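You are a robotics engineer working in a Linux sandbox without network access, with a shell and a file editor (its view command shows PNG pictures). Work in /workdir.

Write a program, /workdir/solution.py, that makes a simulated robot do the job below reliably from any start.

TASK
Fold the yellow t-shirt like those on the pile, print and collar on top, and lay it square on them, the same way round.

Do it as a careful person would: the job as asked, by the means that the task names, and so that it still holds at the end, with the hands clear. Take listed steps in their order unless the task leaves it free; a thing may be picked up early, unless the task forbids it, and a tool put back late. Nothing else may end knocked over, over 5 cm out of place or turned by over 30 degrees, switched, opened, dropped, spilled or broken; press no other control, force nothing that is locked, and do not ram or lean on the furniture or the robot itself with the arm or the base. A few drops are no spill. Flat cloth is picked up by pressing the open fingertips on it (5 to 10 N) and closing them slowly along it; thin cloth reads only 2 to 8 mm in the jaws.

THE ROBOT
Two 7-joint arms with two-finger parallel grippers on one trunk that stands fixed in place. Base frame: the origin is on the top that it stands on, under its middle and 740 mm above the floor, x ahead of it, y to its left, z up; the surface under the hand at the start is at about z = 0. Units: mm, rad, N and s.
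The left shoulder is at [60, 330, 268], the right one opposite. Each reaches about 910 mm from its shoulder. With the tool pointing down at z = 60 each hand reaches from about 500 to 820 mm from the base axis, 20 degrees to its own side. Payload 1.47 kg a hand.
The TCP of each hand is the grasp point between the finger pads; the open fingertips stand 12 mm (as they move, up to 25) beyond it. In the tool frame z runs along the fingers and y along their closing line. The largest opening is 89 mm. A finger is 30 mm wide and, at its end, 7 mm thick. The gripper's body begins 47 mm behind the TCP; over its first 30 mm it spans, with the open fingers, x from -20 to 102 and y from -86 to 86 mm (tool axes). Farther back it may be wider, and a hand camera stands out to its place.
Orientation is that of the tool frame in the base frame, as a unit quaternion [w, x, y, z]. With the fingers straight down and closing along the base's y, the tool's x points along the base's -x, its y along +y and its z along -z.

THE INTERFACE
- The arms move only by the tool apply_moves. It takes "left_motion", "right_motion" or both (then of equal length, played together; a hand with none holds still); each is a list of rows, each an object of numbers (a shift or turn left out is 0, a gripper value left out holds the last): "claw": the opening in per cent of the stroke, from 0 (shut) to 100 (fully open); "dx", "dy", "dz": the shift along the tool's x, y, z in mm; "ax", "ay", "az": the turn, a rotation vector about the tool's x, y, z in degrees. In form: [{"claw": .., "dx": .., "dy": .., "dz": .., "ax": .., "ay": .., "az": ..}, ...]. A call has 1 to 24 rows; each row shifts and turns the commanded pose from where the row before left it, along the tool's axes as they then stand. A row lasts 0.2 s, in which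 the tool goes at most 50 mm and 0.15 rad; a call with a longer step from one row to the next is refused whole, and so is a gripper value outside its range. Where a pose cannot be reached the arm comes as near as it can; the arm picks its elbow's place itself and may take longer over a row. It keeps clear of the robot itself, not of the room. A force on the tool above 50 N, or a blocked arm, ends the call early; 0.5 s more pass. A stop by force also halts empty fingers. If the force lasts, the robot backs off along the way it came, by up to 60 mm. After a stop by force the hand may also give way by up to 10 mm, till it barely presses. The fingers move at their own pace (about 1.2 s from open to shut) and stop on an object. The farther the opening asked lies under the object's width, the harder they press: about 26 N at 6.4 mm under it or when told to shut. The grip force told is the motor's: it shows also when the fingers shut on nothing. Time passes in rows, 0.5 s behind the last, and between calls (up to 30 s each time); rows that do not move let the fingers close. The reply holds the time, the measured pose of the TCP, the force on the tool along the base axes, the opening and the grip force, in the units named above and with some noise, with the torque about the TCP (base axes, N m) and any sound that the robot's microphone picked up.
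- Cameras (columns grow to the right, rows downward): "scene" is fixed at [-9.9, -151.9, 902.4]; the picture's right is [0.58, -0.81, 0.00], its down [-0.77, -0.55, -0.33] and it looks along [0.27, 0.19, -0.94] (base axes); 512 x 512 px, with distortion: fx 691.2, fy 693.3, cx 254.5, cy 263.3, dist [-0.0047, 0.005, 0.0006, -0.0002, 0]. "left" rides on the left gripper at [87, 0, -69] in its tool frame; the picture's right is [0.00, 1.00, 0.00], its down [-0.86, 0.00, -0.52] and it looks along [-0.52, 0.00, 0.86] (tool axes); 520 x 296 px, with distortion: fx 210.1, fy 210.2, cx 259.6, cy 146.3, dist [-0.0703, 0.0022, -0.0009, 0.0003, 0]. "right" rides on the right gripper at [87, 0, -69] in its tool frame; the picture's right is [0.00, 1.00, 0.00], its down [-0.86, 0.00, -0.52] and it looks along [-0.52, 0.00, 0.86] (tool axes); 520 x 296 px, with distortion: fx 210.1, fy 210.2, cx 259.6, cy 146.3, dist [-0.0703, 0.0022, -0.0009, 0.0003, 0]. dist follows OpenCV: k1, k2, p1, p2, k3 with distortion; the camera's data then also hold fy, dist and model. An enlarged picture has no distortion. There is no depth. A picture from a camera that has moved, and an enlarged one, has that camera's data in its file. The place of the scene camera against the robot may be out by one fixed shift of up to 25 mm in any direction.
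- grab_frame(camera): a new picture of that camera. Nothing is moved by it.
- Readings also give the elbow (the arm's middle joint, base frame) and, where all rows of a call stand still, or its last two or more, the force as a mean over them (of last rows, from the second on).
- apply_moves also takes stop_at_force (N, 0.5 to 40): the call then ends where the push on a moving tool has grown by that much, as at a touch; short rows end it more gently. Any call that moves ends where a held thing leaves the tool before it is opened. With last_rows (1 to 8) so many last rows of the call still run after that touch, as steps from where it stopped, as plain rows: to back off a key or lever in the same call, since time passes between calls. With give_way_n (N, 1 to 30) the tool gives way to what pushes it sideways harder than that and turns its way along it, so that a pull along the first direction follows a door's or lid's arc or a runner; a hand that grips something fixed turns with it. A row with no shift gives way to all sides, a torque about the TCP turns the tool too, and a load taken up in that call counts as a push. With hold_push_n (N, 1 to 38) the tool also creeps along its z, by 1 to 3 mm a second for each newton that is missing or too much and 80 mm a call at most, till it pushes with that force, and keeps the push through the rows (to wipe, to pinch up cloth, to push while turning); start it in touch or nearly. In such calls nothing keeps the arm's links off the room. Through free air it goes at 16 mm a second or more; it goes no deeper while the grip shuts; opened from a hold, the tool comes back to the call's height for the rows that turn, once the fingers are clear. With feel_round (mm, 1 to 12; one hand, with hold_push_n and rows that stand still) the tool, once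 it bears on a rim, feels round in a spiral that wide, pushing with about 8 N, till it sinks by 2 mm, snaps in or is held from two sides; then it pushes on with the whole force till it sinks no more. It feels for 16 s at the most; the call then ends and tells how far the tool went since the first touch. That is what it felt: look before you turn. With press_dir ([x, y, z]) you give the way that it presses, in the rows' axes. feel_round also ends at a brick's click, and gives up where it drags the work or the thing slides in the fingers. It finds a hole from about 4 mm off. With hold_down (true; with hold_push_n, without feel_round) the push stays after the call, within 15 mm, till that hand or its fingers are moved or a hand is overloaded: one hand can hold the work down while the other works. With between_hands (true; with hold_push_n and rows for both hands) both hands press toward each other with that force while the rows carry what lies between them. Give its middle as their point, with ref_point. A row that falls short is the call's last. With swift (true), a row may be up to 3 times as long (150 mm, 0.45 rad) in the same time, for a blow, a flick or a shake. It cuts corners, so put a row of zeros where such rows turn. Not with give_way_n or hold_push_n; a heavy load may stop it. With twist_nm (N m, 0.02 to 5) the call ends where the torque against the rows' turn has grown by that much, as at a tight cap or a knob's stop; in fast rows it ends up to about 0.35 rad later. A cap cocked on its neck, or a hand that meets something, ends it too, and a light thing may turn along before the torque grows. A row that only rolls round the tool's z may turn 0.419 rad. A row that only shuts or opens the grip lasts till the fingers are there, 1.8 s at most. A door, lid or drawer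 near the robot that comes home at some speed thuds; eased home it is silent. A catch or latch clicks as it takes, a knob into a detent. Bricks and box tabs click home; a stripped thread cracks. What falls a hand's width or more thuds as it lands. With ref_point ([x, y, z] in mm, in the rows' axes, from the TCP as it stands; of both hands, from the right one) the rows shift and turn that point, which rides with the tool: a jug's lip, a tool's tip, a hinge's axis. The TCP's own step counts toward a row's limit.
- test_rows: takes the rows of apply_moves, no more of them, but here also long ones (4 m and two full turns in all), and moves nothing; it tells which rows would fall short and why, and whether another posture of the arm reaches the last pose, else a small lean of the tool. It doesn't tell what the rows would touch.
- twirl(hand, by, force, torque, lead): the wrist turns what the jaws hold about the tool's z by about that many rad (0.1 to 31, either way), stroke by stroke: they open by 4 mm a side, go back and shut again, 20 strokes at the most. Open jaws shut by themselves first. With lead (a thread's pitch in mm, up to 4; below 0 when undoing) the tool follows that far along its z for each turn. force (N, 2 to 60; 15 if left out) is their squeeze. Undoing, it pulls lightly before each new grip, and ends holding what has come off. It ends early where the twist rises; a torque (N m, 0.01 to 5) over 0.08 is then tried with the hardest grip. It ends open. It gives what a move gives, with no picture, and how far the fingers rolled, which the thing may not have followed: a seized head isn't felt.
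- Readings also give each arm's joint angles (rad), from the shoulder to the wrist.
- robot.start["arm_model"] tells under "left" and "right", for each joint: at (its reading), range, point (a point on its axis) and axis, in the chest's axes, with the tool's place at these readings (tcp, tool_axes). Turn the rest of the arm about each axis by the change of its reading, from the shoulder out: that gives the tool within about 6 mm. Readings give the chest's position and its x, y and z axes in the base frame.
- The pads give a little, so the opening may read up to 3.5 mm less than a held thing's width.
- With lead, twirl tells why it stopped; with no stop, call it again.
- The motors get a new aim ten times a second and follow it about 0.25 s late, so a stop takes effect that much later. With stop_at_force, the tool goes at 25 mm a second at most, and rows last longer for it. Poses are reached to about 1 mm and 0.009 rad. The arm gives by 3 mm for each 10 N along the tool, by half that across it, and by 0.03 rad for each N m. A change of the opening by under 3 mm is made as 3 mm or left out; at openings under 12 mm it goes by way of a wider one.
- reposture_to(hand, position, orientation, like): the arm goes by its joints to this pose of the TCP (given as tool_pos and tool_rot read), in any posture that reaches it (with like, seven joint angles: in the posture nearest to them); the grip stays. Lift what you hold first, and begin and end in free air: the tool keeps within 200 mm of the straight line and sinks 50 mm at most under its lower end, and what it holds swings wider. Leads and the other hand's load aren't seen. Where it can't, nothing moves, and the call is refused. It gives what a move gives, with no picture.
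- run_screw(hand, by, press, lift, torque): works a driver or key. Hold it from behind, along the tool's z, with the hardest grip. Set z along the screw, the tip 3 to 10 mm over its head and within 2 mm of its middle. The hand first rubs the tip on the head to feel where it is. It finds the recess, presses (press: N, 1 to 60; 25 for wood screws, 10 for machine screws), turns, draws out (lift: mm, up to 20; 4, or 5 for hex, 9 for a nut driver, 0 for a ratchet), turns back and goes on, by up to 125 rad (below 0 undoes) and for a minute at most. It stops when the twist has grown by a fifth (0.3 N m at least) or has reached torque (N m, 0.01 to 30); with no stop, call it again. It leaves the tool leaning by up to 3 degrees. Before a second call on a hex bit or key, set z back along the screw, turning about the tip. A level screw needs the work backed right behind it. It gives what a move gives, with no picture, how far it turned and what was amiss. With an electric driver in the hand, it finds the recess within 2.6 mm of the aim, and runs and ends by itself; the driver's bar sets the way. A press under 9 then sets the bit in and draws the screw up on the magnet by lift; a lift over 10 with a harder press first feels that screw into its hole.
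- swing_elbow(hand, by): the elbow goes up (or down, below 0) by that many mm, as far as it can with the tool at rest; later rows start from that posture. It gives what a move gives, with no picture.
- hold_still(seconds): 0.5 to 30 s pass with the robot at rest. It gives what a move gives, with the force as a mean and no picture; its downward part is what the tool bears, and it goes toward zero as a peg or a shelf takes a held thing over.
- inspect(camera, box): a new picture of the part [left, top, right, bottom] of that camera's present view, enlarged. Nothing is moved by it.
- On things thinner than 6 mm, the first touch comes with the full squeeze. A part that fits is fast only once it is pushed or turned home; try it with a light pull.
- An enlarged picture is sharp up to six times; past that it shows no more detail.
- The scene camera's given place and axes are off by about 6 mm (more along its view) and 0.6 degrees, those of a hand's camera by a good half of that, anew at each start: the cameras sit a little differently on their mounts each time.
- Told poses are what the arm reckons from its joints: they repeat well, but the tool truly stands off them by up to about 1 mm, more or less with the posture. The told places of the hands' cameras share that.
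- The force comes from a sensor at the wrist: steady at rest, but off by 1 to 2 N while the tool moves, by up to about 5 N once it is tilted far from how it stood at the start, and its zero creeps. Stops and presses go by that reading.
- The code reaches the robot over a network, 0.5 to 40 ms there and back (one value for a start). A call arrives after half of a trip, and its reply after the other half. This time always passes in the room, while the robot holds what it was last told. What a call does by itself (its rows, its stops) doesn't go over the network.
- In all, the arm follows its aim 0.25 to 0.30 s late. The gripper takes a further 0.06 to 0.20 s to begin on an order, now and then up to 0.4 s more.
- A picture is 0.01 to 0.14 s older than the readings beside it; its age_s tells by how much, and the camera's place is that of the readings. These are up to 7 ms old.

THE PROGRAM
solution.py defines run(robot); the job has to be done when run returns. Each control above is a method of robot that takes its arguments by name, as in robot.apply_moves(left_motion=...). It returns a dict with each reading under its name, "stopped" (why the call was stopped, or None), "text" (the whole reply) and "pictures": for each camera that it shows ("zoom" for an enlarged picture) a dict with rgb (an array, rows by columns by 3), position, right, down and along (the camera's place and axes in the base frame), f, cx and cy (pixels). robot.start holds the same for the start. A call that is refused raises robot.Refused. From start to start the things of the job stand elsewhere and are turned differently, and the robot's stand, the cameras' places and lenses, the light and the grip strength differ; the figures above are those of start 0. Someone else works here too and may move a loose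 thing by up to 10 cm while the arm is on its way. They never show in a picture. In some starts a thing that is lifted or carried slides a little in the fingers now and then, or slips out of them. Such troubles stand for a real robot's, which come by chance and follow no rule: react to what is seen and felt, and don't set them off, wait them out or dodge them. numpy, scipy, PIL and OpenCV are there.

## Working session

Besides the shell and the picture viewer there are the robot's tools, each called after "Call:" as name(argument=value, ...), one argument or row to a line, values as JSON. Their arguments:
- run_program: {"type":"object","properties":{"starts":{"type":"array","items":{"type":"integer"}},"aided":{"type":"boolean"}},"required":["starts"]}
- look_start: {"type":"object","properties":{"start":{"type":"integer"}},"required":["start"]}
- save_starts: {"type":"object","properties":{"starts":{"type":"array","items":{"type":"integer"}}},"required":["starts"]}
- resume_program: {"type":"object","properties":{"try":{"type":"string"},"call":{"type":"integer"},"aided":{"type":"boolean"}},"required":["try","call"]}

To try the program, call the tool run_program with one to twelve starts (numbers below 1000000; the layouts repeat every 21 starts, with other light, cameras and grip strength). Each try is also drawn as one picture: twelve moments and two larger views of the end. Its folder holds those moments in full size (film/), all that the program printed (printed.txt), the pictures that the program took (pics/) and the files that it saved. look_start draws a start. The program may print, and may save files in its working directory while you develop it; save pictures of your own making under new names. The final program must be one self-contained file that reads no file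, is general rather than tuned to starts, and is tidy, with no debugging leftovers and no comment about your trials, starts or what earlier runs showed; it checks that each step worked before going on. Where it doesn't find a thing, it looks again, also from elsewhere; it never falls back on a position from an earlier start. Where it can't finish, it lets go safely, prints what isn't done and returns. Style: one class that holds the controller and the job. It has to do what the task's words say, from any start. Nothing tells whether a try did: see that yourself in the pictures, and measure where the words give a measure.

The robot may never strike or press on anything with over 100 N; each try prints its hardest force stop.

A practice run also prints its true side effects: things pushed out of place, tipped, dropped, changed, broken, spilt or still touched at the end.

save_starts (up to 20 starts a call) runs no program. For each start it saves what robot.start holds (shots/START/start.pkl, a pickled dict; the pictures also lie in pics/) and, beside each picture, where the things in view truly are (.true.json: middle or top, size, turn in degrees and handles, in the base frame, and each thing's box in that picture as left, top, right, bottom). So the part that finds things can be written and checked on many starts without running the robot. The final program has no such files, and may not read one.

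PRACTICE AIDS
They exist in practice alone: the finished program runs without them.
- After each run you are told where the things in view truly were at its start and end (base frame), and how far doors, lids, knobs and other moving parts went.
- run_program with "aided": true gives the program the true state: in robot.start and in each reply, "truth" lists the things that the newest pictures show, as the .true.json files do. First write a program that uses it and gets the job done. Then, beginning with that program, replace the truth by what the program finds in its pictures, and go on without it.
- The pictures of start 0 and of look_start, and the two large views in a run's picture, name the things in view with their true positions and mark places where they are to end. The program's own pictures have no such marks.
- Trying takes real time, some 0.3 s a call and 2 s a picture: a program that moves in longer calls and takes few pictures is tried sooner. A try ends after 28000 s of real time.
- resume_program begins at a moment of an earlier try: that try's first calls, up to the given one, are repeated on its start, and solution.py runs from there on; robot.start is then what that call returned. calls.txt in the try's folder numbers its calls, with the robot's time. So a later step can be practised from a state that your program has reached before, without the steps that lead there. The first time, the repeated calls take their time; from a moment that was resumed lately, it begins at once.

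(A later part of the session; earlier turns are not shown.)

```bash
cd /workdir; sed -n 1,330p src/6_job.py
```

```text
    # ------------------------------------------------------------ room on the table

    def pile_side(self, pile=None):
        return 1 if (pile or self.pile).centre[1] > 0 else -1

    def room(self, pile):
        """How far the free part of the table reaches toward the pile's side."""
        return np.min(self.pile_side(pile) * pile_corners(pile)[:, 1]) - 50

    def middle_line(self):
        return min(360.0, self.far - 185)

    def trail_line(self):
        return min(390.0, self.far - 160)

    def room_needed(self):
        return np.interp(self.middle_line(), [275, 350], [170, 135])

    @staticmethod
    def room_wished(pile):
        """If the pile's collar points away, the farther hand takes the farther corner, which should then lie nearer."""
        return SHIRT_LENGTH / 2 + 48 * (abs(pile.collar) < 60)

    def work_centre(self, pile=None):
        """The middle of the place where the shirt is folded."""
        pile = pile or self.pile
        end = min(self.room(pile), self.room_wished(pile))
        return np.array([self.middle_line(), self.pile_side(pile) * (end - SHIRT_LENGTH / 2)])

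    def wide_centre(self, reach):
        """The y about which the shirt may reach that far to either side."""
        return self.pile_side() * min(self.room(self.pile) - reach, 0)

    # ------------------------------------------------------------------- spreading

    def trails(self):
        """The two courses on which one hand draws the hanging shirt out across the table."""
        side = self.pile_side()
        inner = min(self.room(self.pile) - 20, 320)
        outer = max(inner - 640, -430, side * self.ends[side < 0] + 130)
        line = np.array([[self.trail_line(), side * y] for y in np.linspace(inner, outer, 4)])
        return [list(zip(places, (540, 360, 180, 25))) for places in (line, line[::-1])]

    def trail(self, cloth, tip):
        """Lifts the shirt by one corner and draws it out, so that its lowest corner trails."""
        place, jaws = self.nip(cloth, tip)
        choices = []
        for hand in sorted(HANDS, key=lambda hand: length(SHOULDER[hand][:2] - place)):
            for course in sorted(self.trails(), key=lambda course: -SIDE[hand] * course[0][0][1]):
                course = [(place, 130), ((place + course[0][0]) / 2, 400), *course]
                points = [{hand: Way(above(*point), bias=0.4)} for point in course]
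                choices.append([self.approach({hand: (place, jaws)}), points, self.leaving(points[-1])])
        grasp, draw, retreat = self.best_plan(choices, self.pile)
        self.pinch(grasp, 50)
        self.glide(draw)
        end = self.aim[next(iter(draw))][:2]
        self.release(retreat)
        self.spot = end + 230 * direction(next(iter(draw.values()))[-3, :2] - end)
        return end

    def stretch(self, most):
        """Draws the hands apart until the cloth between them is taut. Returns how far each went."""
        before = {hand: self.aim[hand].copy() for hand in HANDS}
        outward = direction((before["left"] - before["right"]) * [1, 1, 0, 0, 0, 0])
        self.glide({hand: [before[hand] + SIDE[hand] * most * outward] for hand in HANDS}, 10, stop_at_force=2.5)
        return length((self.aim["left"] - self.aim["right"])[:2]) / 2 - length((before["left"] - before["right"])[:2]) / 2

    def spread(self, cloth, tips, outward=False):
        """Lifts the shirt by two corners, pulls it taut and lays it down. Returns where the hands let go.

        They lay it coming back, or going outward, which takes a deep table.
        """
        nips = [self.nip(cloth, tip) for tip in tips]
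        centre, span = (nips[0][0] + nips[1][0]) / 2, length(nips[0][0] - nips[1][0])
        outer = min(self.far - 65, 520.0)
        start, end = (outer - 270, outer) if outward else (outer, max(outer - 295, 200.0))
        y, wide = self.wide_centre(245), max(span, 480.0)
        choices = []
        for spots in (dict(zip(HANDS, nips)), dict(zip(HANDS, nips[::-1]))):
            line = 90 + wrap(heading(spots["left"][0] - spots["right"][0]) - 90)
            jaws = [spots[hand][1] - line for hand in HANDS]
            lift, *lay = [self.pair(np.array([x, y]), z, 90, width, jaws, 0.02, bias=0.4) for x, z, width in (
                (350, 380, span - 10), (350, 380, wide), (start, 350, wide), (start, 300, wide),
                (0.4 * start + 0.6 * end, 140, wide), (end, 22, wide))]
            if abs(line - 90) < 112:
                choices.append([self.approach(spots), [self.pair(centre, 120, line, span - 10, jaws), lift],
                                lay, self.leaving(lay[-1], (10 * np.sign(end - start), 0))])
        grasp, lift, lay, retreat = self.best_plan(choices, self.pile)
        self.pinch(grasp)
        self.glide(lift)
        self.stretch(max(490 - span, 30) / 2)
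        slack = (wide - (self.aim["left"][1] - self.aim["right"][1])) / 2 + 3
        shifts = {hand: (0, -SIDE[hand] * slack) for hand in HANDS}
        self.glide(self.shifted(lay, shifts), 38)
        held = [self.aim[hand][:2] for hand in HANDS]
        self.release(self.shifted(retreat, shifts))
        self.spot = np.array([(start + end) / 2, y])
        return held

    def laying(self, cloth, hem):
        """The ways to lift the shirt by its hem and lay it print down across the table."""
        lie = self.hem_lie(hem)
        asides = np.array([-1, 1]) * (length(hem[1] - hem[0]) / 2 - 24 - self.deeper())
        alongs = np.clip(-self.top_edge(Lie(lie.origin, -lie.axis), cloth, -asides), -15, 25) + 8 + self.deeper()
        places = [placed(lie, *pick) for pick in zip(alongs, asides)]
        centre, span = np.mean(places, axis=0), length(places[1] - places[0]) - 2
        goal = Lie(self.work_centre(), np.array([0.0, self.pile_side()]))
        flip, choices = 180 * self.faces_up(cloth, hem), []
        for order in (1, -1):
            line = 90 + wrap(heading(order * across(lie.axis)) - 90)
            last = 90 + wrap(heading(order * across(goal.axis)) + flip - 90, 359)
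            if abs(line - 90) > 115 or abs(line - last) > 130:
                continue
            spots = {hand: (place, line + 90) for hand, place in zip(HANDS, places[::-order])}
            crest = np.clip(centre + 170 * lie.axis, [330, -200], [420, 200])
            lift = [self.pair(centre + 45 * lie.axis, 120, line, span, firm=0.3),
                    self.pair((centre + 45 * lie.axis + crest) / 2, 330, line, span, firm=0.3)]
            turn = self.wheel((crest, placed(goal, SHIRT_LENGTH / 2 + 30, 0)), 455, (line, last), span)
            lay = [self.pair(placed(goal, SHIRT_LENGTH / 2 - back, 0), z, last, span, firm=0.3)
                   for back, z in ((-30, 425), (-10, 390), (175, 225), (305, 90), (370, 35))]
            lay.append(self.pair(placed(goal, 18 - SHIRT_LENGTH / 2, 0), 19, last, span, firm=0.5,
                                 lean=0.3 * goal.axis, bias=3.0))
            choices.append([self.approach(spots), lift + turn[:1], turn[1:], lay, self.leaving(lay[-1], -40 * goal.axis, 0)])
        return choices

    def lay_out(self, cloth, hem):
        """Lays the shirt out by its hem. Returns False if the arms cannot turn it as needed."""
        try:
            grasp, lift, turn, lay, retreat = self.best_plan(self.laying(cloth, hem), self.pile)
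        except Mishap:
            return False
        self.pinch(grasp, 40, self.hem_lie(hem).axis)
        self.glide(lift, 40)
        self.glide(turn, 30)
        self.settle(1.5)
        self.glide(lay, 34)
        self.release(retreat, 35)
        self.spot = self.work_centre()
        return True

    @staticmethod
    def next_tips(cloth, held):
        """The corner that trailed when the shirt was last laid down, and the held end that is farther from it."""
        normal = across(held[0] - held[1])
        free = cloth.outline[(cloth.outline @ normal * np.sign((cloth.points.mean(0) - held[0]) @ normal)).argmax()]
        end = max(held, key=lambda place: length(place - free))
        distances = length(cloth.outline - end)
        near = cloth.outline[distances < distances.min() + 70]
        return [free, near[(near @ direction(end - cloth.points.mean(0))).argmax()]]

    def sleeve_tips(self, cloth, hem):
        """The tips of both sleeves, of a shirt whose hem lies free."""
        points = local(self.hem_lie(hem), cloth.outline)
        return [cloth.outline[(points @ [0.4, 0.92 * side]).argmax()] for side in (-1, 1)]

    def faces_up(self, cloth, hem):
        """Whether the shirt's front is up, also if its shoulders are flopped over.

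        A short shirt shows its print at the fold if it lies front down, and hides it if it lies front up.
        """
        lie = self.hem_lie(hem)
        top = self.top_edge(lie, cloth, [0])[0]
        if len(cloth.printed) * CELL ** 2 > 40:
            return local(lie, cloth.printed)[:, 0].min() < top - 35
        return top < 0.713 * SHIRT_LENGTH

    def by_hem(self, cloth, hem, moves):
        """Lays the shirt out by its free hem, or else smooths it by the sleeves. Returns the move, if it made one."""
        whole = local(self.hem_lie(hem), cloth.points)[:, 0].max() > 0.96 * SHIRT_LENGTH
        taut = length(hem[0] - hem[1]) > 0.86 * SHIRT_WIDTH
        repeated = moves[-1 - whole:] == ["lay"] * (1 + whole)
        if taut and not repeated and self.lay_out(cloth, hem):
            return "lay"
        if moves.count("sleeves") > 1:
            return None
        self.spread(cloth, self.sleeve_tips(cloth, hem))
        return "sleeves"

    def flatten(self):
        """Works on the shirt until it lies spread and print down. Returns the cloth and its lie.

        Trailing brings two far corners out. Spread by these, then by the next two, the shirt shows its hem.
        """
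        moves, held = [], []
        while self.now["t"] < PATIENCE:
            cloth = self.make_room()
            trailed = set(moves) <= {"trail"}
            hem = None if moves and trailed else self.find_hem(cloth)
            lie = hem and self.spread_lie(cloth, hem)
            if lie and self.lies_ready(lie) and not self.faces_up(cloth, hem):
                return cloth, lie
            ends, move = self.far_ends(cloth), None
            try:
                if hem:
                    move = self.by_hem(cloth, hem, moves)
                elif moves[-1:] == ["ends"]:
                    move, held = "corners", self.spread(cloth, self.next_tips(cloth, held))
                elif trailed and length(ends[0] - ends[1]) > 475 - 35 * min(len(moves), 4):
                    move, held = "ends", self.spread(cloth, ends, outward=self.far > 545)
                if move is None:
                    origin = held[0] if moves and trailed else cloth.points.mean(0)
                    held = [self.trail(cloth, cloth.outline[length(cloth.outline - origin).argmax()])]
                    move, moves = "trail", moves if trailed else []
                moves.append(move)
            except Mishap as mishap:
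                self.note(mishap)
                if not isinstance(mishap, Miss) or self.misses > 3:
                    self.recover()
                    moves = ["mishap"]
        raise Mishap("the shirt would not lie flat")

    def lies_ready(self, lie):
        middle = placed(lie, SHIRT_LENGTH / 2, 0)
        return lie.axis[1] * self.pile_side() > 0.96 and (abs(middle - self.work_centre()) < [35, 60]).all()

    def note(self, *words):
        pass

    # --------------------------------------------------------------------- folding

    def crease_seen(self, hand, lie, side, along):
        """How far off the middle the crease lies beside a hand that holds a flap, or None."""
        yellow, _, table = self.colours([self.picture(hand)], 8.0)
        edge = self.cells[ndimage.binary_opening(yellow) & ndimage.binary_dilation(table, iterations=3)]
        points = local(lie, edge) * [1, side]
        points = points[(abs(points[:, 0] - along) < 35) & (points[:, 1] > 55) & (points[:, 1] < 150)]
        return np.median(points[:, 1]) + 2 if len(points) > 15 else None

    def turning(self, starts, ways, inward, top=22.0, tilt=0.0):
        """The stages that pinch a flap at starts {hand: place} and turn it over by ways {hand: distance}."""
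        jaws = heading(inward)
        arc = [{hand: Way(above(start + share * ways[hand] * inward, rise * ways[hand] + z), jaws, 0.5,
                          -lean * inward, 3.0) for hand, start in starts.items()}
               for share, rise, z, lean in ((0.15, 0.26, 5, 0.1), (0.5, 0.42, 12, 0.2), (0.87, 0.2, top - 4, 0.3),
                                            (1, 0, top, 0.3))]
        spots = {hand: (start, jaws) for hand, start in starts.items()}
        return [self.approach(spots, 0.0, tilt * inward), arc, self.leaving(arc[-1], 45 * inward, 0)]

    def flap(self, cloth, lie, side):
        """Where a hand is to pinch each part of one side that is not yet turned over, and its crease."""
        points = local(lie, self.in_reach(cloth.points)) * [1, side]
        corner = [0, (self.edges(lie, cloth, 30, 60) * side).max()]
        sleeve = points[points[:, 0] > 220]
        sleeve = sleeve[(sleeve @ [0.4, 0.92]).argmax()]
        return {hand: (self.nip(cloth, placed(lie, along, side * aside), 34)[0], self.pile.width / 2 + wider)
                for hand, (along, aside), wider in zip(HANDS[::-self.pile_side()], (corner, sleeve), (-4, 1))
                if aside > self.pile.width / 2 + 40}

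    def fold_side(self, flap, lie, side):
        """Turns one side over onto the back, and draws it on until its crease lies right."""
        inward = -side * across(lie.axis)
        starts = {hand: place - 6 * inward for hand, (place, _) in flap.items()}
        picks = {hand: local(lie, start + 17 * inward) * [1, side] for hand, start in starts.items()}
        ways = {hand: max(2 * (picks[hand][1] - crease) - SIDE_BEND - 20, 35) + 17 for hand, (_, crease) in flap.items()}
        grasp, turn, retreat = self.best_plan([self.turning(starts, ways, inward)], self.pile)
        self.pinch(grasp, 40, inward)
        self.glide(turn, 25)
        shifts = {}
        for hand, (_, crease) in flap.items():
            seen = self.crease_seen(hand, lie, side, np.clip(picks[hand][0] + 20, 50, 350))
            shifts[hand] = inward * (20 if seen is None else np.clip(2 * (seen - crease), -10, 60))
            self.note("crease", hand, picks[hand], seen, crease)
        self.glide(self.shifted({hand: path[-1:] for hand, path in turn.items()}, shifts), 15)
        self.release(self.shifted(retreat, shifts), 35)

    def tuck(self, lie, along, side, tip):
        """Takes the tip of a sleeve that sticks out over the strip's edge, and lays it farther in."""
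        jaws, choices = heading(lie.axis), []
        for hand in sorted(HANDS, key=lambda hand: length(SHOULDER[hand][:2] - placed(lie, along, 0))):
            arc = [{hand: Way(above(placed(lie, along, side * (tip - way)), z), jaws, 0.5)}
                   for way, z in ((12, 40), (50, 55), (85, 36))]
            spot = placed(lie, along, side * (tip - 5))
            choices.append([self.approach({hand: (spot, jaws)}, 11.0), arc, self.leaving(arc[-1], rise=25)])
        grasp, arc, retreat = self.best_plan(choices, self.pile)
        self.hover(grasp, 60)
        self.glide(grasp, 30)
        self.set_claws(grasp, 0)
        self.holding = set(grasp)
        with suppress(Mishap):
            self.glide(arc, 20)
        self.release(retreat, 35)

    def strip_lie(self, cloth, lie):
        """The middle line of the strip, and its edges row by row."""
        for _ in range(2):
            sides = np.array([self.edges(lie, cloth, row - 5, row + 5) for row in ROWS])
            first, second = (np.median(half.mean(1)) for half in np.array_split(sides, 2))
            start, end = (placed(lie, half.mean(), aside) for half, aside in zip(np.array_split(ROWS, 2), (first, second)))
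            lie = Lie(start, direction(end - start))
            lie = Lie(placed(lie, np.percentile(local(lie, cloth.points)[:, 0], 1) - 4, 0), lie.axis)
        return lie, np.array([self.edges(lie, cloth, row - 5, row + 5) for row in ROWS]) * [-1, 1]

    def fold_sides(self, cloth, lie):
        """Folds the spread shirt into a strip as wide as the pile. Returns the cloth and its lie."""
        first = 1 if across(lie.axis)[0] > 0 else -1
        for side in (first, -first):
            for _ in range(3):
                flap = self.flap(cloth, lie, side)
                if not flap:
                    break
                with suppress(Miss):
                    self.fold_side(flap, lie, side)
                cloth = self.see_shirt()
        return self.tidy(cloth, lie)

    def tidy(self, cloth, lie):
        """Turns in what sticks out of the strip, and checks its shape."""
        for attempt in range(3):
            lie, halves = self.strip_lie(cloth, lie)
            self.note("strip", *halves[::3].T.round())
            beyond = np.minimum(halves - ndimage.grey_opening(halves, (9, 1)), halves - self.pile.width / 2)
            row, column = np.unravel_index(beyond.argmax(), halves.shape)
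            if beyond.max() < 8 or ROWS[row] < SHIRT_LENGTH / 2 or attempt == 2:
                break
            self.tuck(lie, ROWS[row], 2 * column - 1, halves[row, column])
            cloth = self.see_shirt()
        widths = np.percentile(halves.sum(1), [25, 90]) - self.pile.width
        total = local(lie, cloth.points)[:, 0].max()
        self.note("strip widths", widths, "length", total, "neck", self.neck(cloth, lie))
        if widths[0] < -24 or widths[1] > 24 or abs(total - SHIRT_LENGTH) > 25 or abs(self.neck(cloth, lie)) > 20:
            raise Mishap("the sides did not fold evenly")
        return cloth, lie

    def neck(self, cloth, lie):
        """How far aside the middle between the collar's two corners lies."""
        points = local(lie, cloth.points)
        corners = []
        for side in (-1, 1):
            heights = points @ [1, 0.15 * side] - 100 * (side * points[:, 1] < 10)
            corners.append(points[heights > heights.max() - 4, 1].mean())
```

```bash
cd /workdir; sed -n 331,660p src/6_job.py; cat dev/logged_tail.py; cat dev/build.sh
```

```text
        return np.mean(corners)

    def halve(self, cloth, lie):
        """Turns the shoulders over onto the hem."""
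        neck = self.neck(cloth, lie)
        low, high = self.edges(lie, cloth, SHIRT_LENGTH - 70, SHIRT_LENGTH - 45)
        asides = neck + np.array([-1, 1]) * np.clip(min(high - neck, neck - low) - 14, 62, 74)
        alongs = self.top_edge(lie, cloth, asides) - 12 - self.deeper()
        starts = [placed(lie, *pick) for pick in zip(alongs, asides)]
        ways = 2 * alongs - alongs.mean() - 24
        self.note("halve", alongs, asides)
        choices = [self.turning(dict(zip(HANDS, starts[::order])), dict(zip(HANDS, ways[::order])),
                                -lie.axis, 24, 0.2) for order in (1, -1)]
        grasp, turn, retreat = self.best_plan(choices, self.pile)
        self.pinch(grasp, 46, -lie.axis, 5.0)
        self.glide(turn, 28)
        self.release(retreat, 35)
        self.spot = placed(lie, SHIRT_LENGTH / 4, 0)

    def packet_in(self, cloth, lie):
        """The halved shirt, with its middle line from the fold toward the collar; checks its shape."""
        for _ in range(2):
            start, end = np.percentile(local(lie, cloth.points)[:, 0], [0.5, 99.9])
            if abs(end - start - self.pile.length) > 40:
                raise Mishap("the halved shirt has the wrong length")
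            lie = Lie(placed(lie, start, 0), lie.axis)
            rows = np.arange(20, end - start - 40, 10)
            sides = np.array([self.edges(lie, cloth, row - 5, row + 5) for row in rows])
            slope, middle = np.polyfit(rows - rows.mean(), sides.mean(1), 1)
            asides = middle + np.arange(-65, 66, 10)
            tilt, fold = np.polyfit(asides - middle, -self.top_edge(Lie(lie.origin, -lie.axis), cloth, -asides), 1)
            axis = unit(heading(lie.axis) + np.degrees(slope - tilt) / 2)
            lie = Lie(placed(lie, rows.mean(), middle) - (rows.mean() - fold) * axis, axis)
        size = np.array([end - start, np.percentile(np.diff(sides), 80)]) - [self.pile.length, self.pile.width]
        mark = local(lie, cloth.printed).mean(0) if len(cloth.printed) * CELL ** 2 > 3000 else None
        self.note("packet", size, "crooked", np.degrees(slope + tilt), "print", mark, "neck", self.neck(cloth, lie))
        if mark is None or abs(mark[1]) > 20 or not ((size > [-16, -16]) & (size < [28, 26])).all():
            raise Mishap("the halved shirt is not neat")
        total = local(lie, cloth.points)[:, 0].max()
        low, high = self.edges(lie, cloth, total - 65, total - 40)
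        asides = (low + high) / 2 + np.array([-1, 1]) * min((high - low) / 2 - 21, 67)
        along = self.top_edge(lie, cloth, np.r_[asides, asides + [-10, 10]]).max() - 19
        self.note("picks", along, asides, total)
        return Packet(lie, np.array([[along, aside] for aside in asides]), total, mark[0])

    def stacking(self, packet, pile, away=60.0):
        """The stages that lift the packet by its open end, lay it on a pile and draw the fingers that far away."""
        lie, picks, total, _ = packet
        last = 90 + wrap(pile.collar, 180)
        order = 1 if abs(wrap(last - pile.collar - 90)) < 90 else -1
        line = 90 + wrap(heading(order * across(lie.axis)) - 90)
        line = line if abs(line - last) < 180 else line - 360 * np.sign(line - last)
        spots = {hand: (placed(lie, *pick), line + 90) for hand, pick in zip(HANDS, picks[::-order])}
        along, aside = np.mean(picks, axis=0)
        centre, span = placed(lie, along, aside), np.ptp(picks[:, 1]) + 2
        target = Lie(placed(pile_lie(pile), 7 - total / 2, aside), unit(pile.collar))
        hang = along - 27
        lift = [self.pair(centre - 40 * lie.axis, 90, line, span, firm=0.2)]
        lift += self.wheel((centre - 90 * lie.axis, placed(target, -15, 0)), pile.top + hang + 60, (line, last), span)
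        lay = [self.pair(placed(target, share * hang, 0), pile.top + rise * hang + 26, last, span,
                         firm=max(0.2, share / 2), lean=-lean * target.axis, bias=2)
               for share, rise, lean in ((-0.08, 0.88, 0), (0.3, 0.68, 0.1), (0.7, 0.36, 0.3), (1, 0, 0.5))]
        retreat = self.leaving(lay[-1], away * target.axis, 0)
        return [self.approach(spots, 0.0, -0.38 * lie.axis), lift[:1], lift[1:], lay, retreat]

    def stack(self, packet):
        """Takes the packet through all its layers beside the collar, and lays it on the pile."""
        choices = [self.stacking(packet, self.pile, away) for away in (60, 52, 44, 36)]
        easy = next(([stages] for stages in choices if self.plan(stages, self.pile).strain < FAIR), choices)
        grasp, peel, lift, lay, retreat = self.best_plan(easy, self.pile)
        self.pinch(grasp, 64, -packet.lie.axis, 10.0)
        self.glide(peel, 25)
        self.stacked = True
        self.glide(lift, 30)
        self.settle(1.0)
        self.glide(lay, 20)
        self.release(retreat, 45)

    def lies_square(self, packet):
        """Whether the packet covers the pile, with its print in the middle and nothing sticking out; it then joins the pile."""
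        pile, lie = self.pile, pile_lie(self.pile)
        view = self.look(above(pile.centre, pile.top), 0, 470.0)[1]
        mark = self.print_centre(view, pile.top + 28, pile.centre)
        if mark is None:
            return False
        mask = self.blobs(self.solid(*self.colours(view, pile.top + 20)[:2]), 0)[0]
        points = local(lie, self.cells[mask])
        beyond = np.array([-points.min(0), points.max(0)]) - [pile.length / 2, pile.width / 2]
        along, aside = local(lie, mark)
        short = pile.length / 2 - np.array([packet.mark - along, packet.length - packet.mark + along])
        self.note("square", beyond.ravel(), "short", short, "print off", local(lie, mark) - pile.mark)
        seen = self.fit_pile(view, pile.top + 28, mark)
        if seen is None or (beyond > [[22, 18], [26, 18]]).any() or (short > [18, 15]).any() or abs(aside) > 16:
            return False
        self.pile = laden(pile)._replace(mark=local(lie, mark), skew=wrap(seen.collar - pile.collar))
        return True

    def take_away(self, places, z, courses):
        """Pinches the shirt at the first of some places that gives a hold, and sets it down elsewhere."""
        for place in places:
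            hands = sorted(HANDS, key=lambda hand: length(SHOULDER[hand][:2] - (place + courses[0][0][0]) / 2))
            choices = [[self.approach({hand: (place, jaws)}, z)] for hand in hands for jaws in (90, 0)]
            with suppress(Mishap):
                self.pinch(self.best_plan(choices, None)[0], 50)
                self.set_down(courses)
                break
        self.recover()
        self.stacked = False

    # ------------------------------------------------------------ sliding the pile

    @staticmethod
    def slid(pile, cells):
        """The pile when it is moved by whole steps along its length and its width."""
        steps = PUSH_STEP * np.asarray(cells)
        return pile._replace(centre=pile.centre + steps @ [unit(pile.collar), unit(pile.collar + 90)])

    def pushes(self, pile, cloth=None):
        """The ways to push squarely on a side of the pile, each with the steps from here at which it works."""
        cells = np.array(list(product(range(-26, 27), repeat=2)))
        x, y = self.slid(pile, cells).centre.T
        moved = self.slid(pile, cells[:, None])
        gaps = (pile_distance(moved, COLUMNS[:, :2]) - COLUMNS[:, 2]).min(-1)
        free = (gaps >= min(gaps[len(cells) // 2] - 1, 10)) & (x > 170) & (x <= max(self.far - 115, pile.centre[0]))
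        free &= (y > self.ends[0] + 150) & (y < self.ends[1] - 150)
        if cloth:
            gaps = pile_distance(moved, cloth.outline[::4]).min(-1)
            free &= gaps >= min(gaps[len(cells) // 2] - 1, 25)
        cells, ways = cells[free], []
        for kind in sorted(set(product(HANDS, range(4), STANCES)) - self.barred):
            hand, face, (back, lean, aside, cost) = kind
            step, yaw = unit(90 * face).round().astype(int), pile.collar + 90 * face
            touch = placed(Lie(pile.centre, unit(yaw)), -(pile.length, pile.width)[face % 2] / 2 - 9, aside)
            pose = np.array([*touch, 15 * np.sin(np.radians(lean)) - 9, yaw + 180 * back, lean * (2 * back - 1), 0])
            strain = 0.0
            for start, rise in ((cells - step, 120), (cells - step, 0), (cells, 0)):
                poses = pose + rise * UP + np.pad(self.slid(pile, start).centre - pile.centre, ((0, 0), (0, 4)))
                moved = None if back else self.slid(pile, cells[:, None])
                strain = np.maximum(strain, self.lone_strain(hand, self.outward(hand, poses), moved))
            ways.append(Push(hand, pose, step, cost, set(map(tuple, cells[strain < FAIR].tolist())), kind))
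        return ways

    @staticmethod
    def outward(hand, poses):
        """The same poses, with their yaws counted from the way in which the arm reaches out."""
        reach = heading(poses[..., :2] - SHOULDER[hand][:2])
        return poses + np.multiply.outer(reach + wrap(poses[..., 3] - reach) - poses[..., 3], YAW)

    @staticmethod
    def routes(pushes, starts, sense):
        """The places that pushes lead to (sense 1) or come from (-1), each with its cost and the first push."""
        found, queue = {}, sorted((cost, cell, ()) for cell, cost in starts.items())
        while queue:
            cost, cell, first = heappop(queue)
            if cell in found:
                continue
            found[cell] = cost, first
            for index, push in enumerate(pushes):
                (along, aside), count, there = (sense * push.step).tolist(), 0, cell
                while there in push.works:
                    if there not in found:
                        heappush(queue, (cost + 1 + push.cost + count / 25, there, first or (index, count)))
                    there, count = (there[0] + along, there[1] + aside), count + 1
        return found

    def shove(self, push, count):
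        """Pushes the pile by its lowest shirt with both open fingers, and sees where it went."""
        forward = np.r_[(self.slid(self.pile, push.step).centre - self.pile.centre) / PUSH_STEP, 0, 0, 0, 0]
        hand, touch = push.hand, self.outward(push.hand, push.pose)
        self.home = self.pile.centre if self.home is None else self.home
        try:
            self.hover({hand: [touch - 25 * forward + 120 * UP]}, 100)
            self.glide({hand: [touch - 22 * forward]}, 30)
        except Mishap:
            self.barred.add(push.kind)
            self.glide({hand: [self.aim[hand] + max(110 - self.aim[hand][2], 0) * UP]})
            return
        with suppress(Mishap):
            self.glide({hand: [touch + count * PUSH_STEP * forward]}, 18, stop_at_force=25)
        end = self.aim[hand]
        for _ in range(2):
            with suppress(Mishap):
                self.glide({hand: [end - 18 * forward, end - 25 * forward + 130 * UP]}, 30)
                break
        self.pile = self.pile._replace(centre=self.pile.centre + (end - touch)[:2])
        self.check_pile()

    def homing(self, cell):
        """The cost of leaving the pile at a place."""
        home = self.pile.centre if self.home is None else self.home
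        return (length(self.slid(self.pile, cell).centre - home) / 20) ** 2

    def hardship(self, pile, packet):
        """How strained both arms are in bringing a packet onto a pile; without one, the packet still to be folded."""
        if packet is None:
            picks = np.array([[pile.length - 15, aside] for aside in (-67, 67)])
            packet = Packet(Lie(self.work_centre(pile), np.array([0, -self.pile_side(pile)])), picks, pile.length + 10)
        stages = self.stacking(packet, pile)
        whole = self.plan(stages, pile)
        if whole.strain > UTMOST:
            return np.inf
        grasp = self.plan(stages[:2], pile)
        return max(whole.strain * (whole.strain > grasp.strain + 0.05), (whole.cost - grasp.cost) / 90)

    def slide_pile(self, cloth, packet=None, worst=EASY):
        """Makes one push toward a place for the pile that is beside the work and within reach of both hands.

        Returns False if there is no such place from which it can also be pushed back.
        """
        pushes = self.pushes(self.pile, cloth)
        there = self.routes(pushes, {(0, 0): 0.0}, 1)
        homes = {cell: self.homing(cell) for cell in product(range(-26, 27), repeat=2) if self.homing(cell) < 3}
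        back = self.routes(self.pushes(laden(self.pile)), homes, -1)
        options, tried = [], {}
        for cell in there.keys() & back.keys() - {(0, 0)}:
            moved = self.slid(self.pile, cell)
            off = length(moved.centre - [min(360.0, self.far - 135), 350 * self.pile_side(moved)])
            if self.room(moved) >= self.room_needed() + 10 and off < 200:
                cramped = max(self.room_wished(moved) - self.room(moved), 0)
                options.append((there[cell][0] + back[cell][0] + off / 100 + cramped / 80, cell))
        for _, cell in sorted(options):
            if all(length(np.subtract(cell, other)) > 1.5 for other in tried):
                tried[cell] = self.hardship(self.slid(self.pile, cell), packet)
                if tried[cell] < EASY:
                    break
        if min(tried.values(), default=np.inf) >= worst:
            return False
        index, count = there[min(tried, key=tried.get)][1]
        self.shove(pushes[index], count)
        return True

    def make_room(self):
        """Slides the pile off the work place if it stands there. Returns the cloth as it then lies."""
        for _ in range(7):
            cloth = self.see_shirt()
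            if self.room(self.pile) >= self.room_needed() - 10:
                return cloth
            if not self.slide_pile(cloth):
                aside = np.sign(self.pile.centre[1] - self.spot[1])
                goal = np.array([self.middle_line(), self.pile.centre[1] + 330 * aside])
                self.take_away([self.spot], 0.0, [[(goal, 520), (goal, 70)]])
        raise Mishap("there is no room to fold")

    def bring_pile(self, cloth, packet):
        """Sees where the pile is, and slides it nearer if both hands cannot reach it."""
        self.check_pile()
        for _ in range(5):
            hardship = self.hardship(self.pile, packet)
            if hardship < FAIR or not self.slide_pile(cloth, packet, hardship - 0.15):
                return

    def return_pile(self):
        """Slides the pile back to where it stood."""
        for _ in range(6):
            if self.home is None or self.homing((0, 0)) < 1:
                return
            pushes = self.pushes(self.pile)
            there = self.routes(pushes, {(0, 0): 0.0}, 1)
            first = there[min(there, key=lambda cell: there[cell][0] + self.homing(cell))][1]
            if not first:
                break
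            self.shove(pushes[first[0]], first[1])
        if length(self.home - self.pile.centre) > 42:
            raise Mishap("the pile is not back in its place")

    # --------------------------------------------------------------------- the job

    def fold(self):
        """Folds the shirt from however it lies. Returns the cloth and the packet."""
        _, lie = self.fold_sides(*self.flatten())
        for _ in range(4):
            with suppress(Miss):
                self.halve(self.see_closely(placed(lie, SHIRT_LENGTH - 40, 0)), lie)
                break
        cloth = self.see_closely(placed(lie, SHIRT_LENGTH / 5, 0))
        return cloth, self.packet_in(cloth, Lie(lie.origin, -lie.axis))

    def fold_and_stack(self):
        """One go at the whole job. Raises Mishap unless the shirt ends square on the pile."""
        if self.stacked:
            places = [placed(pile_lie(self.pile), along, 0) for along in (40, -50, 0)]
            self.take_away(places, self.pile.top + 12, self.trails())
        cloth, packet = self.fold()
        self.bring_pile(cloth, packet)
        for _ in range(3):
            with suppress(Miss):
                self.stack(packet)
                break
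            packet = self.packet_in(self.see_closely(placed(packet.lie, 0.6 * packet.length, 0)), packet.lie)
        if not (self.stacked and self.lies_square(packet)):
            raise Mishap("the shirt does not lie square on the pile")

    def run(self):
        undone = []
        for _ in range(ROUNDS):
            try:
                if self.pile is None:
                    self.find_pile()
                self.fold_and_stack()
                undone = []
                break
            except Mishap as mishap:
                undone = [mishap]
                self.note("MISHAP", mishap)
                with suppress(Mishap):
                    self.recover()
            if self.now["t"] > LAST_ROUND:
                break
        for step in (self.return_pile, self.rest):
            try:
                step()
            except Mishap as mishap:
                undone.append(mishap)
        print("Not done: " + "; ".join(map(str, undone)) if undone else "The shirt lies folded on the pile.")


def run(robot):
    ShirtFolder(robot).run()


import os, time, pickle, traceback
np.set_printoptions(precision=1,suppress=True,linewidth=200)
class Proxy:
    def __init__(s,robot): s._r=robot; s.n=0; s.Refused=robot.Refused; s.start=robot.start; s.t=0
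    def __getattr__(s,name):
        f=getattr(s._r,name)
        def g(**k):
            s.n+=1; r=f(**k); s.t=r.get('t',s.t)
            return r
        return g
STATE=('far','ends','pile','home','spot','aim','holding','stacked','mounts','misses','barred')
def plain(v):
    return tuple(v) if isinstance(v,Pile) else v
class Dev(ShirtFolder):
    def __init__(s,robot):
        s.t0=time.time(); s.plans=[]
        super().__init__(Proxy(robot))
    def save(s):
        with open('state_%03d.pkl'%s.robot.n,'wb') as f: pickle.dump({k:plain(getattr(s,k)) for k in STATE},f)
    def note(s,*w):
        if s.plans: w=w+('plans',*s.plans[-4:]); s.plans=[]
        with open('log.txt','a') as f: print(f'[{time.time()-s.t0:.0f}s t={s.robot.t:.0f} c{s.robot.n}]',*w,file=f)
    def command(s,name,**k):
        super().command(name,**k)
        q=s.now
        extra=[l for l in q['text'].split('\n') if not l.startswith(('left_','right_','chest','t:')) and 'joints allow' not in l and 'as much as was asked' not in l]
        with open('moves.txt','a') as f:
            print(f'[{time.time()-s.t0:.0f}s t={s.robot.t:.0f} c{s.robot.n}]',name,{a:(len(b) if 'motion' in a else b) for a,b in k.items() if a not in('position','orientation','like')},*[f"{h[0]}:{np.round(s.measured(h)).astype(int).tolist()} F{q[h+'_wrist_force']} T{q[h+'_wrist_torque']} o{q[h+'_opening']} q3={q[h+'_joint angles'][2]:.1f} e{np.round(q[h+'_elbow']).astype(int).tolist()}" for h in HANDS],q['stopped'] or '',extra or '',file=f)
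    def snap(s,hand,*a):
        p=super().snap(hand,*a)
        with open('snap_%03d.pkl'%s.robot.n,'wb') as f: pickle.dump(dict(picture=p[-1],view=p,truth=None,far=s.far,ends=s.ends,pile=plain(s.pile)),f)
        return p
    def plan(s,*a):
        p=super().plan(*a); s.plans=s.plans+[f'{p.cost:.0f}/{p.strain:.2f}']; return p
def traced(name,save=False):
    def f(s,*a,**k):
        if save: s.save()
        s.note('>',name,*[np.round(x) if isinstance(x,np.ndarray) else x for x in a if not isinstance(x,(Cloth,dict,Push,Packet))],*[x[:3] for x in a if isinstance(x,Push)],*k.items())
        r=getattr(ShirtFolder,name)(s,*a,**k)
        if name in('find_pile','check_pile'): s.note('  pile',s.pile,round(s.far),np.round(s.ends))
        if name=='see_shirt': s.note('  area',len(r.points)*4,'print',len(r.printed)*4)
        if name=='stretch': s.note('  span',length((s.aim['left']-s.aim['right'])[:2]).round(),s.now['stopped'])
        if name=='pinch': s.note('  grip',[s.now[h+'_opening'] for h in a[0]])
        if name=='faces_up': s.note('  up',r)
        return r
    setattr(Dev,name,f)
for n in 'find_pile check_pile see_shirt return_pile'.split(): traced(n,True)
for n in 'halve tuck trail spread stretch lay_out fold_side stack shove bring_pile pinch take_away set_down faces_up'.split(): traced(n)
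def run(robot):
    j=Dev(robot)
    try: j.run()
    except Exception: j.note(traceback.format_exc()); print(traceback.format_exc())
    j.note('END'); j.save()
cd /workdir; cat src/1_head.py src/2_init.py src/3_plan.py src/4_move.py src/5_see.py src/6_job.py > dev/job.py
```

```bash
cd /workdir; ls; ls tries 2>/dev/null | tail -20; cat tmp/seq.py; python tmp/seq.py 051 -a 2>&1 | head -80
```

```text
dev
pics
runs
shots
solution.py
src
start0
tmp
import re,glob,sys
for b in sys.argv[1:]:
  for d in sorted(glob.glob(f'/workdir/runs/{b}_start*')):
    out=[]
    try: L=open(d+'/log.txt').read().split('\n')
    except: continue
    for l in L:
        m=re.search(r'c(\d+)\]\s+area (\d+) print (\d+)',l)
        if m: out.append(f'{int(m.group(2))//1000}'+('p' if int(m.group(3))>1500 else '')+f'@{m.group(1)}')
        m=re.search(r'> (trail|spread|lay_out|fold_side|set_down|halve|stack|tuck|take_away)',l)
        if m:
            k={'trail':'T','spread':'S','lay_out':'L','fold_side':'F','set_down':'D','halve':'H','stack':'K','tuck':'U','take_away':'A'}[m.group(1)]
            if k=='S': k+='+' if 'True' in l else '-'
            out.append(k)
        m=re.search(r'span (\d+)',l)
        if m: out[-1]+=f'({m.group(1)})'
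        if re.search('slipped|missed|no room|reach|MISHAP|free way',l): out.append('!'+l.split('] ')[1][:22].replace(' ','_'))
    s=' '.join(out); print(d[-11:],s if '-a' in sys.argv else s.split(' F')[0]+(' F' if ' F' in s else ''))
51_start103 34@32 34@42 T 47@57 S-(476) 86@72 L 135p@91 L S-(301) 87p@107 L 125@126 L 120@142 S-(348) 90@157 L 129p@176 L T 55@191 S-(480) 72p@206 S-(480) 96p@221 L 135p@241 L S-(321) 85@256 L S-(258) 85@272 L 100p@291 T 61@306 S-(474) 68@321 S-(404) 42@336 T 59@352 T 61@368 S-(480) 60@383 S-(455) 54@398 T 44@411 T 55@425 S-(495) 81@440 S-(477) 99p@455 L 137@476 F 107@492 F 77@508 U 75@519 H K !MISHAP_the_shirt_does_ A D 53@580 T 40@594 T 46@610 S-(407) 66@625 L 110p@643 T 58@658 S-(463) 43@673 S-(347) !MISHAP_the_shirt_would
51_start104 34@34 34@47 A D 20@63 A D 24@79 A D 21@94 A D 24@110 A D 26@126 A D !MISHAP_there_is_no_roo 25@142 A D 26@158 A D 27@174 A D 26@191 A D 26@208 A D 28@225 A D 25@240 A D !MISHAP_there_is_no_roo 24@255 A D 23@270 A D 27@285 A D 26@301 A D 27@316 A D 26@333 A D 28@348 A D !MISHAP_there_is_no_roo 28@364 A D 24@379 A D 27@397 A D 25@413 A D 26@428 A D 23@444 A D 26@461 A D !MISHAP_there_is_no_roo 26@477 A D 26@493 A D 26@509 A D 28@524 A D 25@540 A D 26@556 A D 25@571 A D !MISHAP_there_is_no_roo 27@588 A D 28@605 A D 27@620 A D 26@636 A D 30@652 A D 30@669 A D 32@684 A D !MISHAP_there_is_no_roo
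051_start84 35@37 T 65@50 T 47p@64 S+(480) 74@79 L S-(480) 91p@94 T 51@107 S+(473) 78@122 S-(413) 106@137 L 133@157 F 109@173 F 75@189 H K !MISHAP_an_arm_has_no_r D 39p@242 T 37@257 T 57@270 S+(480) 96@285 S-(480) 120@300 L 142@318 F 110@334 F 75@350 H K !MISHAP_an_arm_has_no_r D 28@406 T 52@420 T 51@433 T 53@446 S+(421) 66@461 S-(376) 73@476 L 124p@497 L S-(413) 120p@513 L 139@532 F 109@548 F 75@564 H K !MISHAP_an_arm_has_no_r D
051_start85 34@34 A D 24@50 24@83 T 38@95 T 47@107 T 42@119 S+(406) 76p@134 S-(402) 105p@150 T 53@164 T 62p@176 S+(480) 58@191 S-(439) 102p@206 L 138@225 F 100@241 F 73@257 H K !MISHAP_the_shirt_does_ A D 47p@326 T 44p@338 S+(480) 81p@353 S-(404) 116p@368 L 134@384 F 99@400 F 75@416 U 69@427 H K !MISHAP_the_shirt_does_ A D 45p@494 T 52p@506 S+(487) 54p@521 S-(349) 75@536 T 50@550 S+(471) 41@565 S-(353) 69p@580 T 61@594 S+(480) 67p@609 S-(376) 75p@624 T 47@638 S+(480) 65p@654 S-(354) 92@670 T !MISHAP_the_shirt_would
051_start86 34@32 T 62@46 T 61@59 S+(480) 99@74 S-(480) 114@89 L 134@106 F 105@122 F 77@138 H K !MISHAP_the_shirt_does_ A D 39@199 T 54@213 T 49@227 T 59p@239 S+(503) 100p@254 S-(473) 123p@269 L 139@288 F 104@304 F 73@320 H K !MISHAP_the_shirt_does_ A D 48p@379 T 42@396 T 59p@408 S+(480) 79@423 S-(436) 116@438 L 133@455 F 104@471 F 75@487 H K !MISHAP_the_shirt_does_ A D 47p@550 T 56@562 S+(477) 96@577 S-(480) 114@592 L 136@609 F 106@625 F 75@641 H K !MISHAP_the_shirt_does_
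051_start89 34@32 34@45 34@55 T 63@68 T 58p@81 S+(458) 90@96 S-(428) 105@111 L S-(296) 97@127 L 101@145 S-(304) 97@160 L 126@180 T 49@193 T 63@206 S+(480) 82@221 S-(436) 127p@236 L 141@257 F 103@273 F 72@289 H K
051_start90 34@33 T 63@45 T 54@57 S+(480) 94@72 S-(471) 133@87 L 136@104 F 106@120 F 77@136 H K !MISHAP_the_shirt_does_ A D 53@205 T 44p@218 T 55p@232 S+(480) 87p@247 S-(428) 121p@262 L 132@281 F 105@297 F 75@313 H K
051_start92 35@32 35@42 T 47@55 T 51@68 S+(480) 81@83 S-(426) 128@98 L 139@116 F 108@132 F 77@148 H K
051_start93 34@32 T 57p@47 S+(458) 87p@62 S-(432) 117p@77 L 141@96 F 107@112 F 78@128 H K
051_start94 33@34 33@46 T 61@58 S+(480) 99@73 L 145@91 F 106@107 F 72@123 H K !MISHAP_the_shirt_does_ A D 44@185 T 53@197 S+(485) 88@212 S-(480) 119p@227 L 140@246 F 102@262 F 69@278 H K !MISHAP_the_shirt_does_ A D 33@345 T 53p@357 S+(463) 77p@372 S-(417) 118@388 L S-(268) 100@405 L 111@421 S-(412) 92@437 L 140p@456 L T 50p@470 S+(471) 106@485 L 138@501 F 109@517 F 79@533 H K !MISHAP_the_shirt_does_ A D 40@595 T 47@607 S+(443) 61@622 S-(363) 97p@637 T 47@651 T 61@664 S+(480) 80@679 S-(350) 107@694 L !MISHAP_the_shirt_would
051_start97 35@32 T 50@47 S-(476) 99@62 L 138p@81 L S-(310) 109p@96 L 142@115 F 111@131 F 80@147 U 79@158 U 80@169 !MISHAP_the_sides_did_n 79@171 T 59@185 S-(480) 105@200 S-(480) 110@215 L 141p@233 L S-(385) 131p@248 L 141@267 F 104@283 F 72@299 H K
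051_start99 34@32 T 49@46 S-(469) 72@61 S-(454) 75@76 L 140@101 F 105@117 F 73@133 H K !MISHAP_the_shirt_does_ A D 44@196 T 53@208 S-(480) 76@223 S-(393) 90@238 L 132@257 L 134@274 F 101@290 F 72@306 H !MISHAP_an_arm_has_no_f !MISHAP_an_arm_has_no_f !MISHAP_an_arm_has_no_f !MISHAP_an_arm_has_no_f !MISHAP_an_arm_has_no_f
```

```bash
cd /workdir; cat dev/load.py dev/ed.py; cat tmp/r84.py tmp/r104.py; cat dev/emuall.sh; cat tmp/hem.py tmp/hv.py
```

```text
import sys,glob,pickle; sys.path.insert(0,'/workdir/dev')
from job import *
np.set_printoptions(precision=1,suppress=True,linewidth=200)
def load(run,n,z=5.0):
    d=pickle.load(open(glob.glob('/workdir/runs/%s/snap_%03d.pkl'%(run,n))[0],'rb'))
    j=ShirtFolder.__new__(ShirtFolder); j.cells=ORIGIN+CELL*np.moveaxis(np.indices(GRID),0,-1)
    j.far,j.ends,j.pile=d['far'],d['ends'],d['pile'] and Pile(*d['pile']); j.misses=0; j.home=None; j.barred=set(); j.mounts={}; j.holding=set(); j.stacked=False
    j.aim={h:j.rest_pose(h) for h in HANDS}
    t=next((t for t in d['truth'] or [] if 'own_corners' in t),None)
    return j,j.cloth_in(d.get('view') or [d['picture']],z),t
def sub(f,a,b):
    f='/workdir/src/'+f if '/' not in f else f
    s=open(f).read(); assert s.count(a)==1,(f,a,s.count(a)); open(f,'w').write(s.replace(a,b))
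def between(f,a,b,new):
    f='/workdir/src/'+f if '/' not in f else f
    s=open(f).read(); i=s.index(a); k=s.index(b,i); open(f,'w').write(s[:i]+new+s[k:])
import sys,re; sys.path.insert(0,'/workdir/dev')
from load import *
from emu import Emu,Fake,Refused
def packet(run,n,m):
    j0,c,_=load(run,n,10.0); L=open(f'/workdir/runs/{run}/log.txt').read()
    o=re.findall(r'halve Lie\(origin=array\(\[(.*?)\]\), axis=array\(\[(.*?)\]\)',L.split(f'c{n}] packet')[0])[-1]
    lie=Lie(np.array(eval(o[0])),direction(np.array(eval(o[1]))))
    pk=j0.packet_in(c,Lie(lie.origin,-lie.axis)); st=pickle.load(open(glob.glob(f'/workdir/runs/{run}/snap_{m:03d}.pkl')[0],'rb'))
    p=re.findall(r'c%d\]\s+pile Pile\(centre=array\(\[(.*?)\]\), collar=np.float64\((.*?)\)'%m,L)[-1]
    j=Emu(0,np.random.default_rng(0)); j.far,j.ends=j0.far,j0.ends; j.pile=j0.pile._replace(centre=np.array(eval(p[0])),collar=float(p[1]))
    return j,pk,c
if __name__=='__main__':
    j,pk,c=packet('051_start84',206,209)
    g=j.glide; rp=j.robot.reposture_to
    def rep(hand,position,orientation,like):
        print('   reposture',hand,np.round(position),j.joints(hand))
        if hand=='left' and j.holding and position[1]<-200: raise Refused('x')
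        return rp(hand,position,orientation,like)
    j.robot.reposture_to=rep
    f=j.foresee
    def fs(paths):
        r=f(paths)
        if j.holding: print([j.aim[h].round().tolist() for h in HANDS],r[0],r[1],np.round(r[2],1).tolist()[:12],[round(j.joints(h)[2],2) for h in HANDS])
        return r
    j.foresee=fs
    j.step('stack',j.stack,pk); print(j.out)
import sys,re; sys.path.insert(0,'/workdir/dev')
from load import *
from emu import Emu
for n,home in ((34,None),(47,1)):
    j0,c,_=load('051_start104',n); j=Emu(20,np.random.default_rng(0)); j.far,j.ends,j.pile=j0.far,j0.ends,j0.pile
    if home: j.home=np.array([268.3,86.3])
    pushes=j.pushes(j.pile,c); there=j.routes(pushes,{(0,0):0.},1)
    homes={cell:j.homing(cell) for cell in product(range(-26,27),repeat=2) if j.homing(cell)<3}
    back=j.routes(j.pushes(laden(j.pile)),homes,-1)
    print(j.pile,j.far,len(there),len(back),j.room(j.pile),j.room_needed(),[(p.kind) for p in pushes if any(abs(a)+abs(b)<=1 for a,b in p.works)])
    for a in range(-9,7):
        print(f'{j.slid(j.pile,(a,0)).centre.round()}'.ljust(14),''.join('O' if (a,b)==(0,0) else '#' if (a,b) in there and (a,b) in back else 't' if (a,b) in there else 'b' if (a,b) in back else '.' for b in range(-20,14)))
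cd /workdir; export OMP_NUM_THREADS=1 OPENBLAS_NUM_THREADS=1
python dev/emu.py $1 0 1 2 3 4 5 6 7 8 9 > tmp/off1.txt 2>&1 &
python dev/emu.py $1 10 11 12 13 14 15 16 17 18 19 20 > tmp/off2.txt 2>&1; wait; cat tmp/off1.txt tmp/off2.txt | cut -c1-520
import sys,re; sys.path.insert(0,'/workdir/dev')
from load import *
from cam import ortho
from PIL import Image
ims=[]
for d in sorted(glob.glob('/workdir/runs/05[01]_start*')):
    run=d.split('/')[-1]; L=open(d+'/log.txt').read()
    for m in re.finditer(r'c(\d+)\] picks',L):
        n=int(m.group(1)); pre=L[:m.start()]; ns=int(re.findall(r'c(\d+)\] strip widths',pre)[-1])
        o=re.findall(r'halve Lie\(origin=array\(\[(.*?)\]\), axis=array\(\[(.*?)\]\)',pre)[-1]
        lie=Lie(np.array(eval(o[0])),direction(np.array(eval(o[1]))))
        j,c,_=load(run,n,10.); 
        try: pk=j.packet_in(c,Lie(lie.origin,-lie.axis))
        except Mishap: continue
        _,s,_=load(run,ns); hem=j.top_edge(pk.lie,s,pk.picks[:,1]); 
        g=re.search(r'grip \[(.*?)\]',L[m.end():]); g=eval(g.group(1))
        hs=[placed(pk.lie,*p) for p in pk.picks]
        mv=open(d+'/moves.txt').read(); cn=re.search(r'c(\d+)\]\s+grip',L[m.end():]).group(1)
        line=[l for l in mv.split('\n') if f' c{cn}]' in l][0]; lp=np.array(eval(re.search(r'l:(\[.*?\])',line).group(1))); rp=np.array(eval(re.search(r'r:(\[.*?\])',line).group(1)))
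        if length(lp[:2]-hs[0])>length(lp[:2]-hs[1]): g=g[::-1]; lp,rp=rp,lp
        e=j.edges(pk.lie,s,pk.picks[0,0]-30,pk.picks[0,0]-10)
        print(run,n,'grip',g,'hem-pick',(hem-pk.picks[:,0]).round(),'hem side margin',(abs(e-pk.picks[:,1])).round(),'top-pick',(j.top_edge(pk.lie,c,pk.picks[:,1])-pk.picks[:,0]).round(),'end',[ (local(pk.lie,q[:2])[0]-pk.picks[0,0]).round() for q in (lp,rp)],'z',lp[2],rp[2],'pitch',lp[4],rp[4],'roll',lp[5],rp[5])
        if min(g)<5.3 or len(ims)<2:
            cc=placed(pk.lie,150,0).round().astype(int); box=(cc[0]-130,cc[0]+130,cc[1]-130,cc[1]+130)
            for k in (ns,n):
                im=ortho(pickle.load(open(d+'/snap_%03d.pkl'%k,'rb'))['picture'],*box,1.0,8)[0].copy()
                for h,gg in zip(hs,g): p=(int(box[3]-h[1]),int(box[1]-h[0])); cv2.circle(im,p,3,(255,0,0),-1); cv2.putText(im,str(gg),(p[0]+5,p[1]),0,.45,(255,0,0),1)
                cv2.putText(im,run[9:]+' c%d'%k,(4,14),0,.5,(255,255,255),1); ims.append(im)
cols=6
while len(ims)%cols: ims.append(ims[0]*0)
Image.fromarray(np.vstack([np.hstack(ims[i:i+cols]) for i in range(0,len(ims),cols)])).save('/workdir/tmp/a.png')
import sys,re; sys.path.insert(0,'/workdir/dev')
from load import *
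from cam import ortho
from PIL import Image
ims=[]
for d in sorted(glob.glob('/workdir/runs/05[01]_start*')):
    run=d.split('/')[-1]; L=open(d+'/log.txt').read(); mv={int(re.search(r' c(\d+)\]',l).group(1)):l for l in open(d+'/moves.txt').read().split('\n') if l}
    for m in re.finditer(r'c(\d+)\] packet (.*)',L):
        n=int(m.group(1)); pre=L[:m.start()]; h=list(re.finditer(r'c(\d+)\] halve (.*)',pre))[-1]; n0=int(h.group(1))
        print(run[4:],n0,h.group(2),'->',re.sub(r'(\.\d)\d+',r'\1',m.group(2)))
        for k in range(n0+1,n):
            l=mv.get(k,'')
            if 'hold_push' in l or ('apply_moves' in l and any('hold_push' in mv.get(k-i,'') for i in (1,2,3,4))) or (k>n0+5 and 'reposture' in l and k<n-5):
                f=re.findall(r'([lr]):(\[.*?\]) F(\[.*?\]) T\[.*?\] o([\d.]+) q3=(\S+)',l); print('     ',k,l.split('] ')[1][:5],' '.join(f'{a}{b} o{o} q{q}' for a,b,F,o,q in f).replace(', ',','))
        j,c,_=load(run,n,10.); cc=c.points.mean(0).round().astype(int); box=(cc[0]-120,cc[0]+120,cc[1]-135,cc[1]+135)
        im=ortho(pickle.load(open(d+'/snap_%03d.pkl'%n,'rb'))['picture'],*box,1.0,8)[0].copy()
        cv2.putText(im,run[9:]+' c%d'%n0,(4,14),0,.5,(255,255,255),1); ims.append(im)
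cols=6
while len(ims)%cols: ims.append(ims[0]*0)
Image.fromarray(np.vstack([np.hstack(ims[i:i+cols]) for i in range(0,len(ims),cols)])).save('/workdir/tmp/a.png')
```

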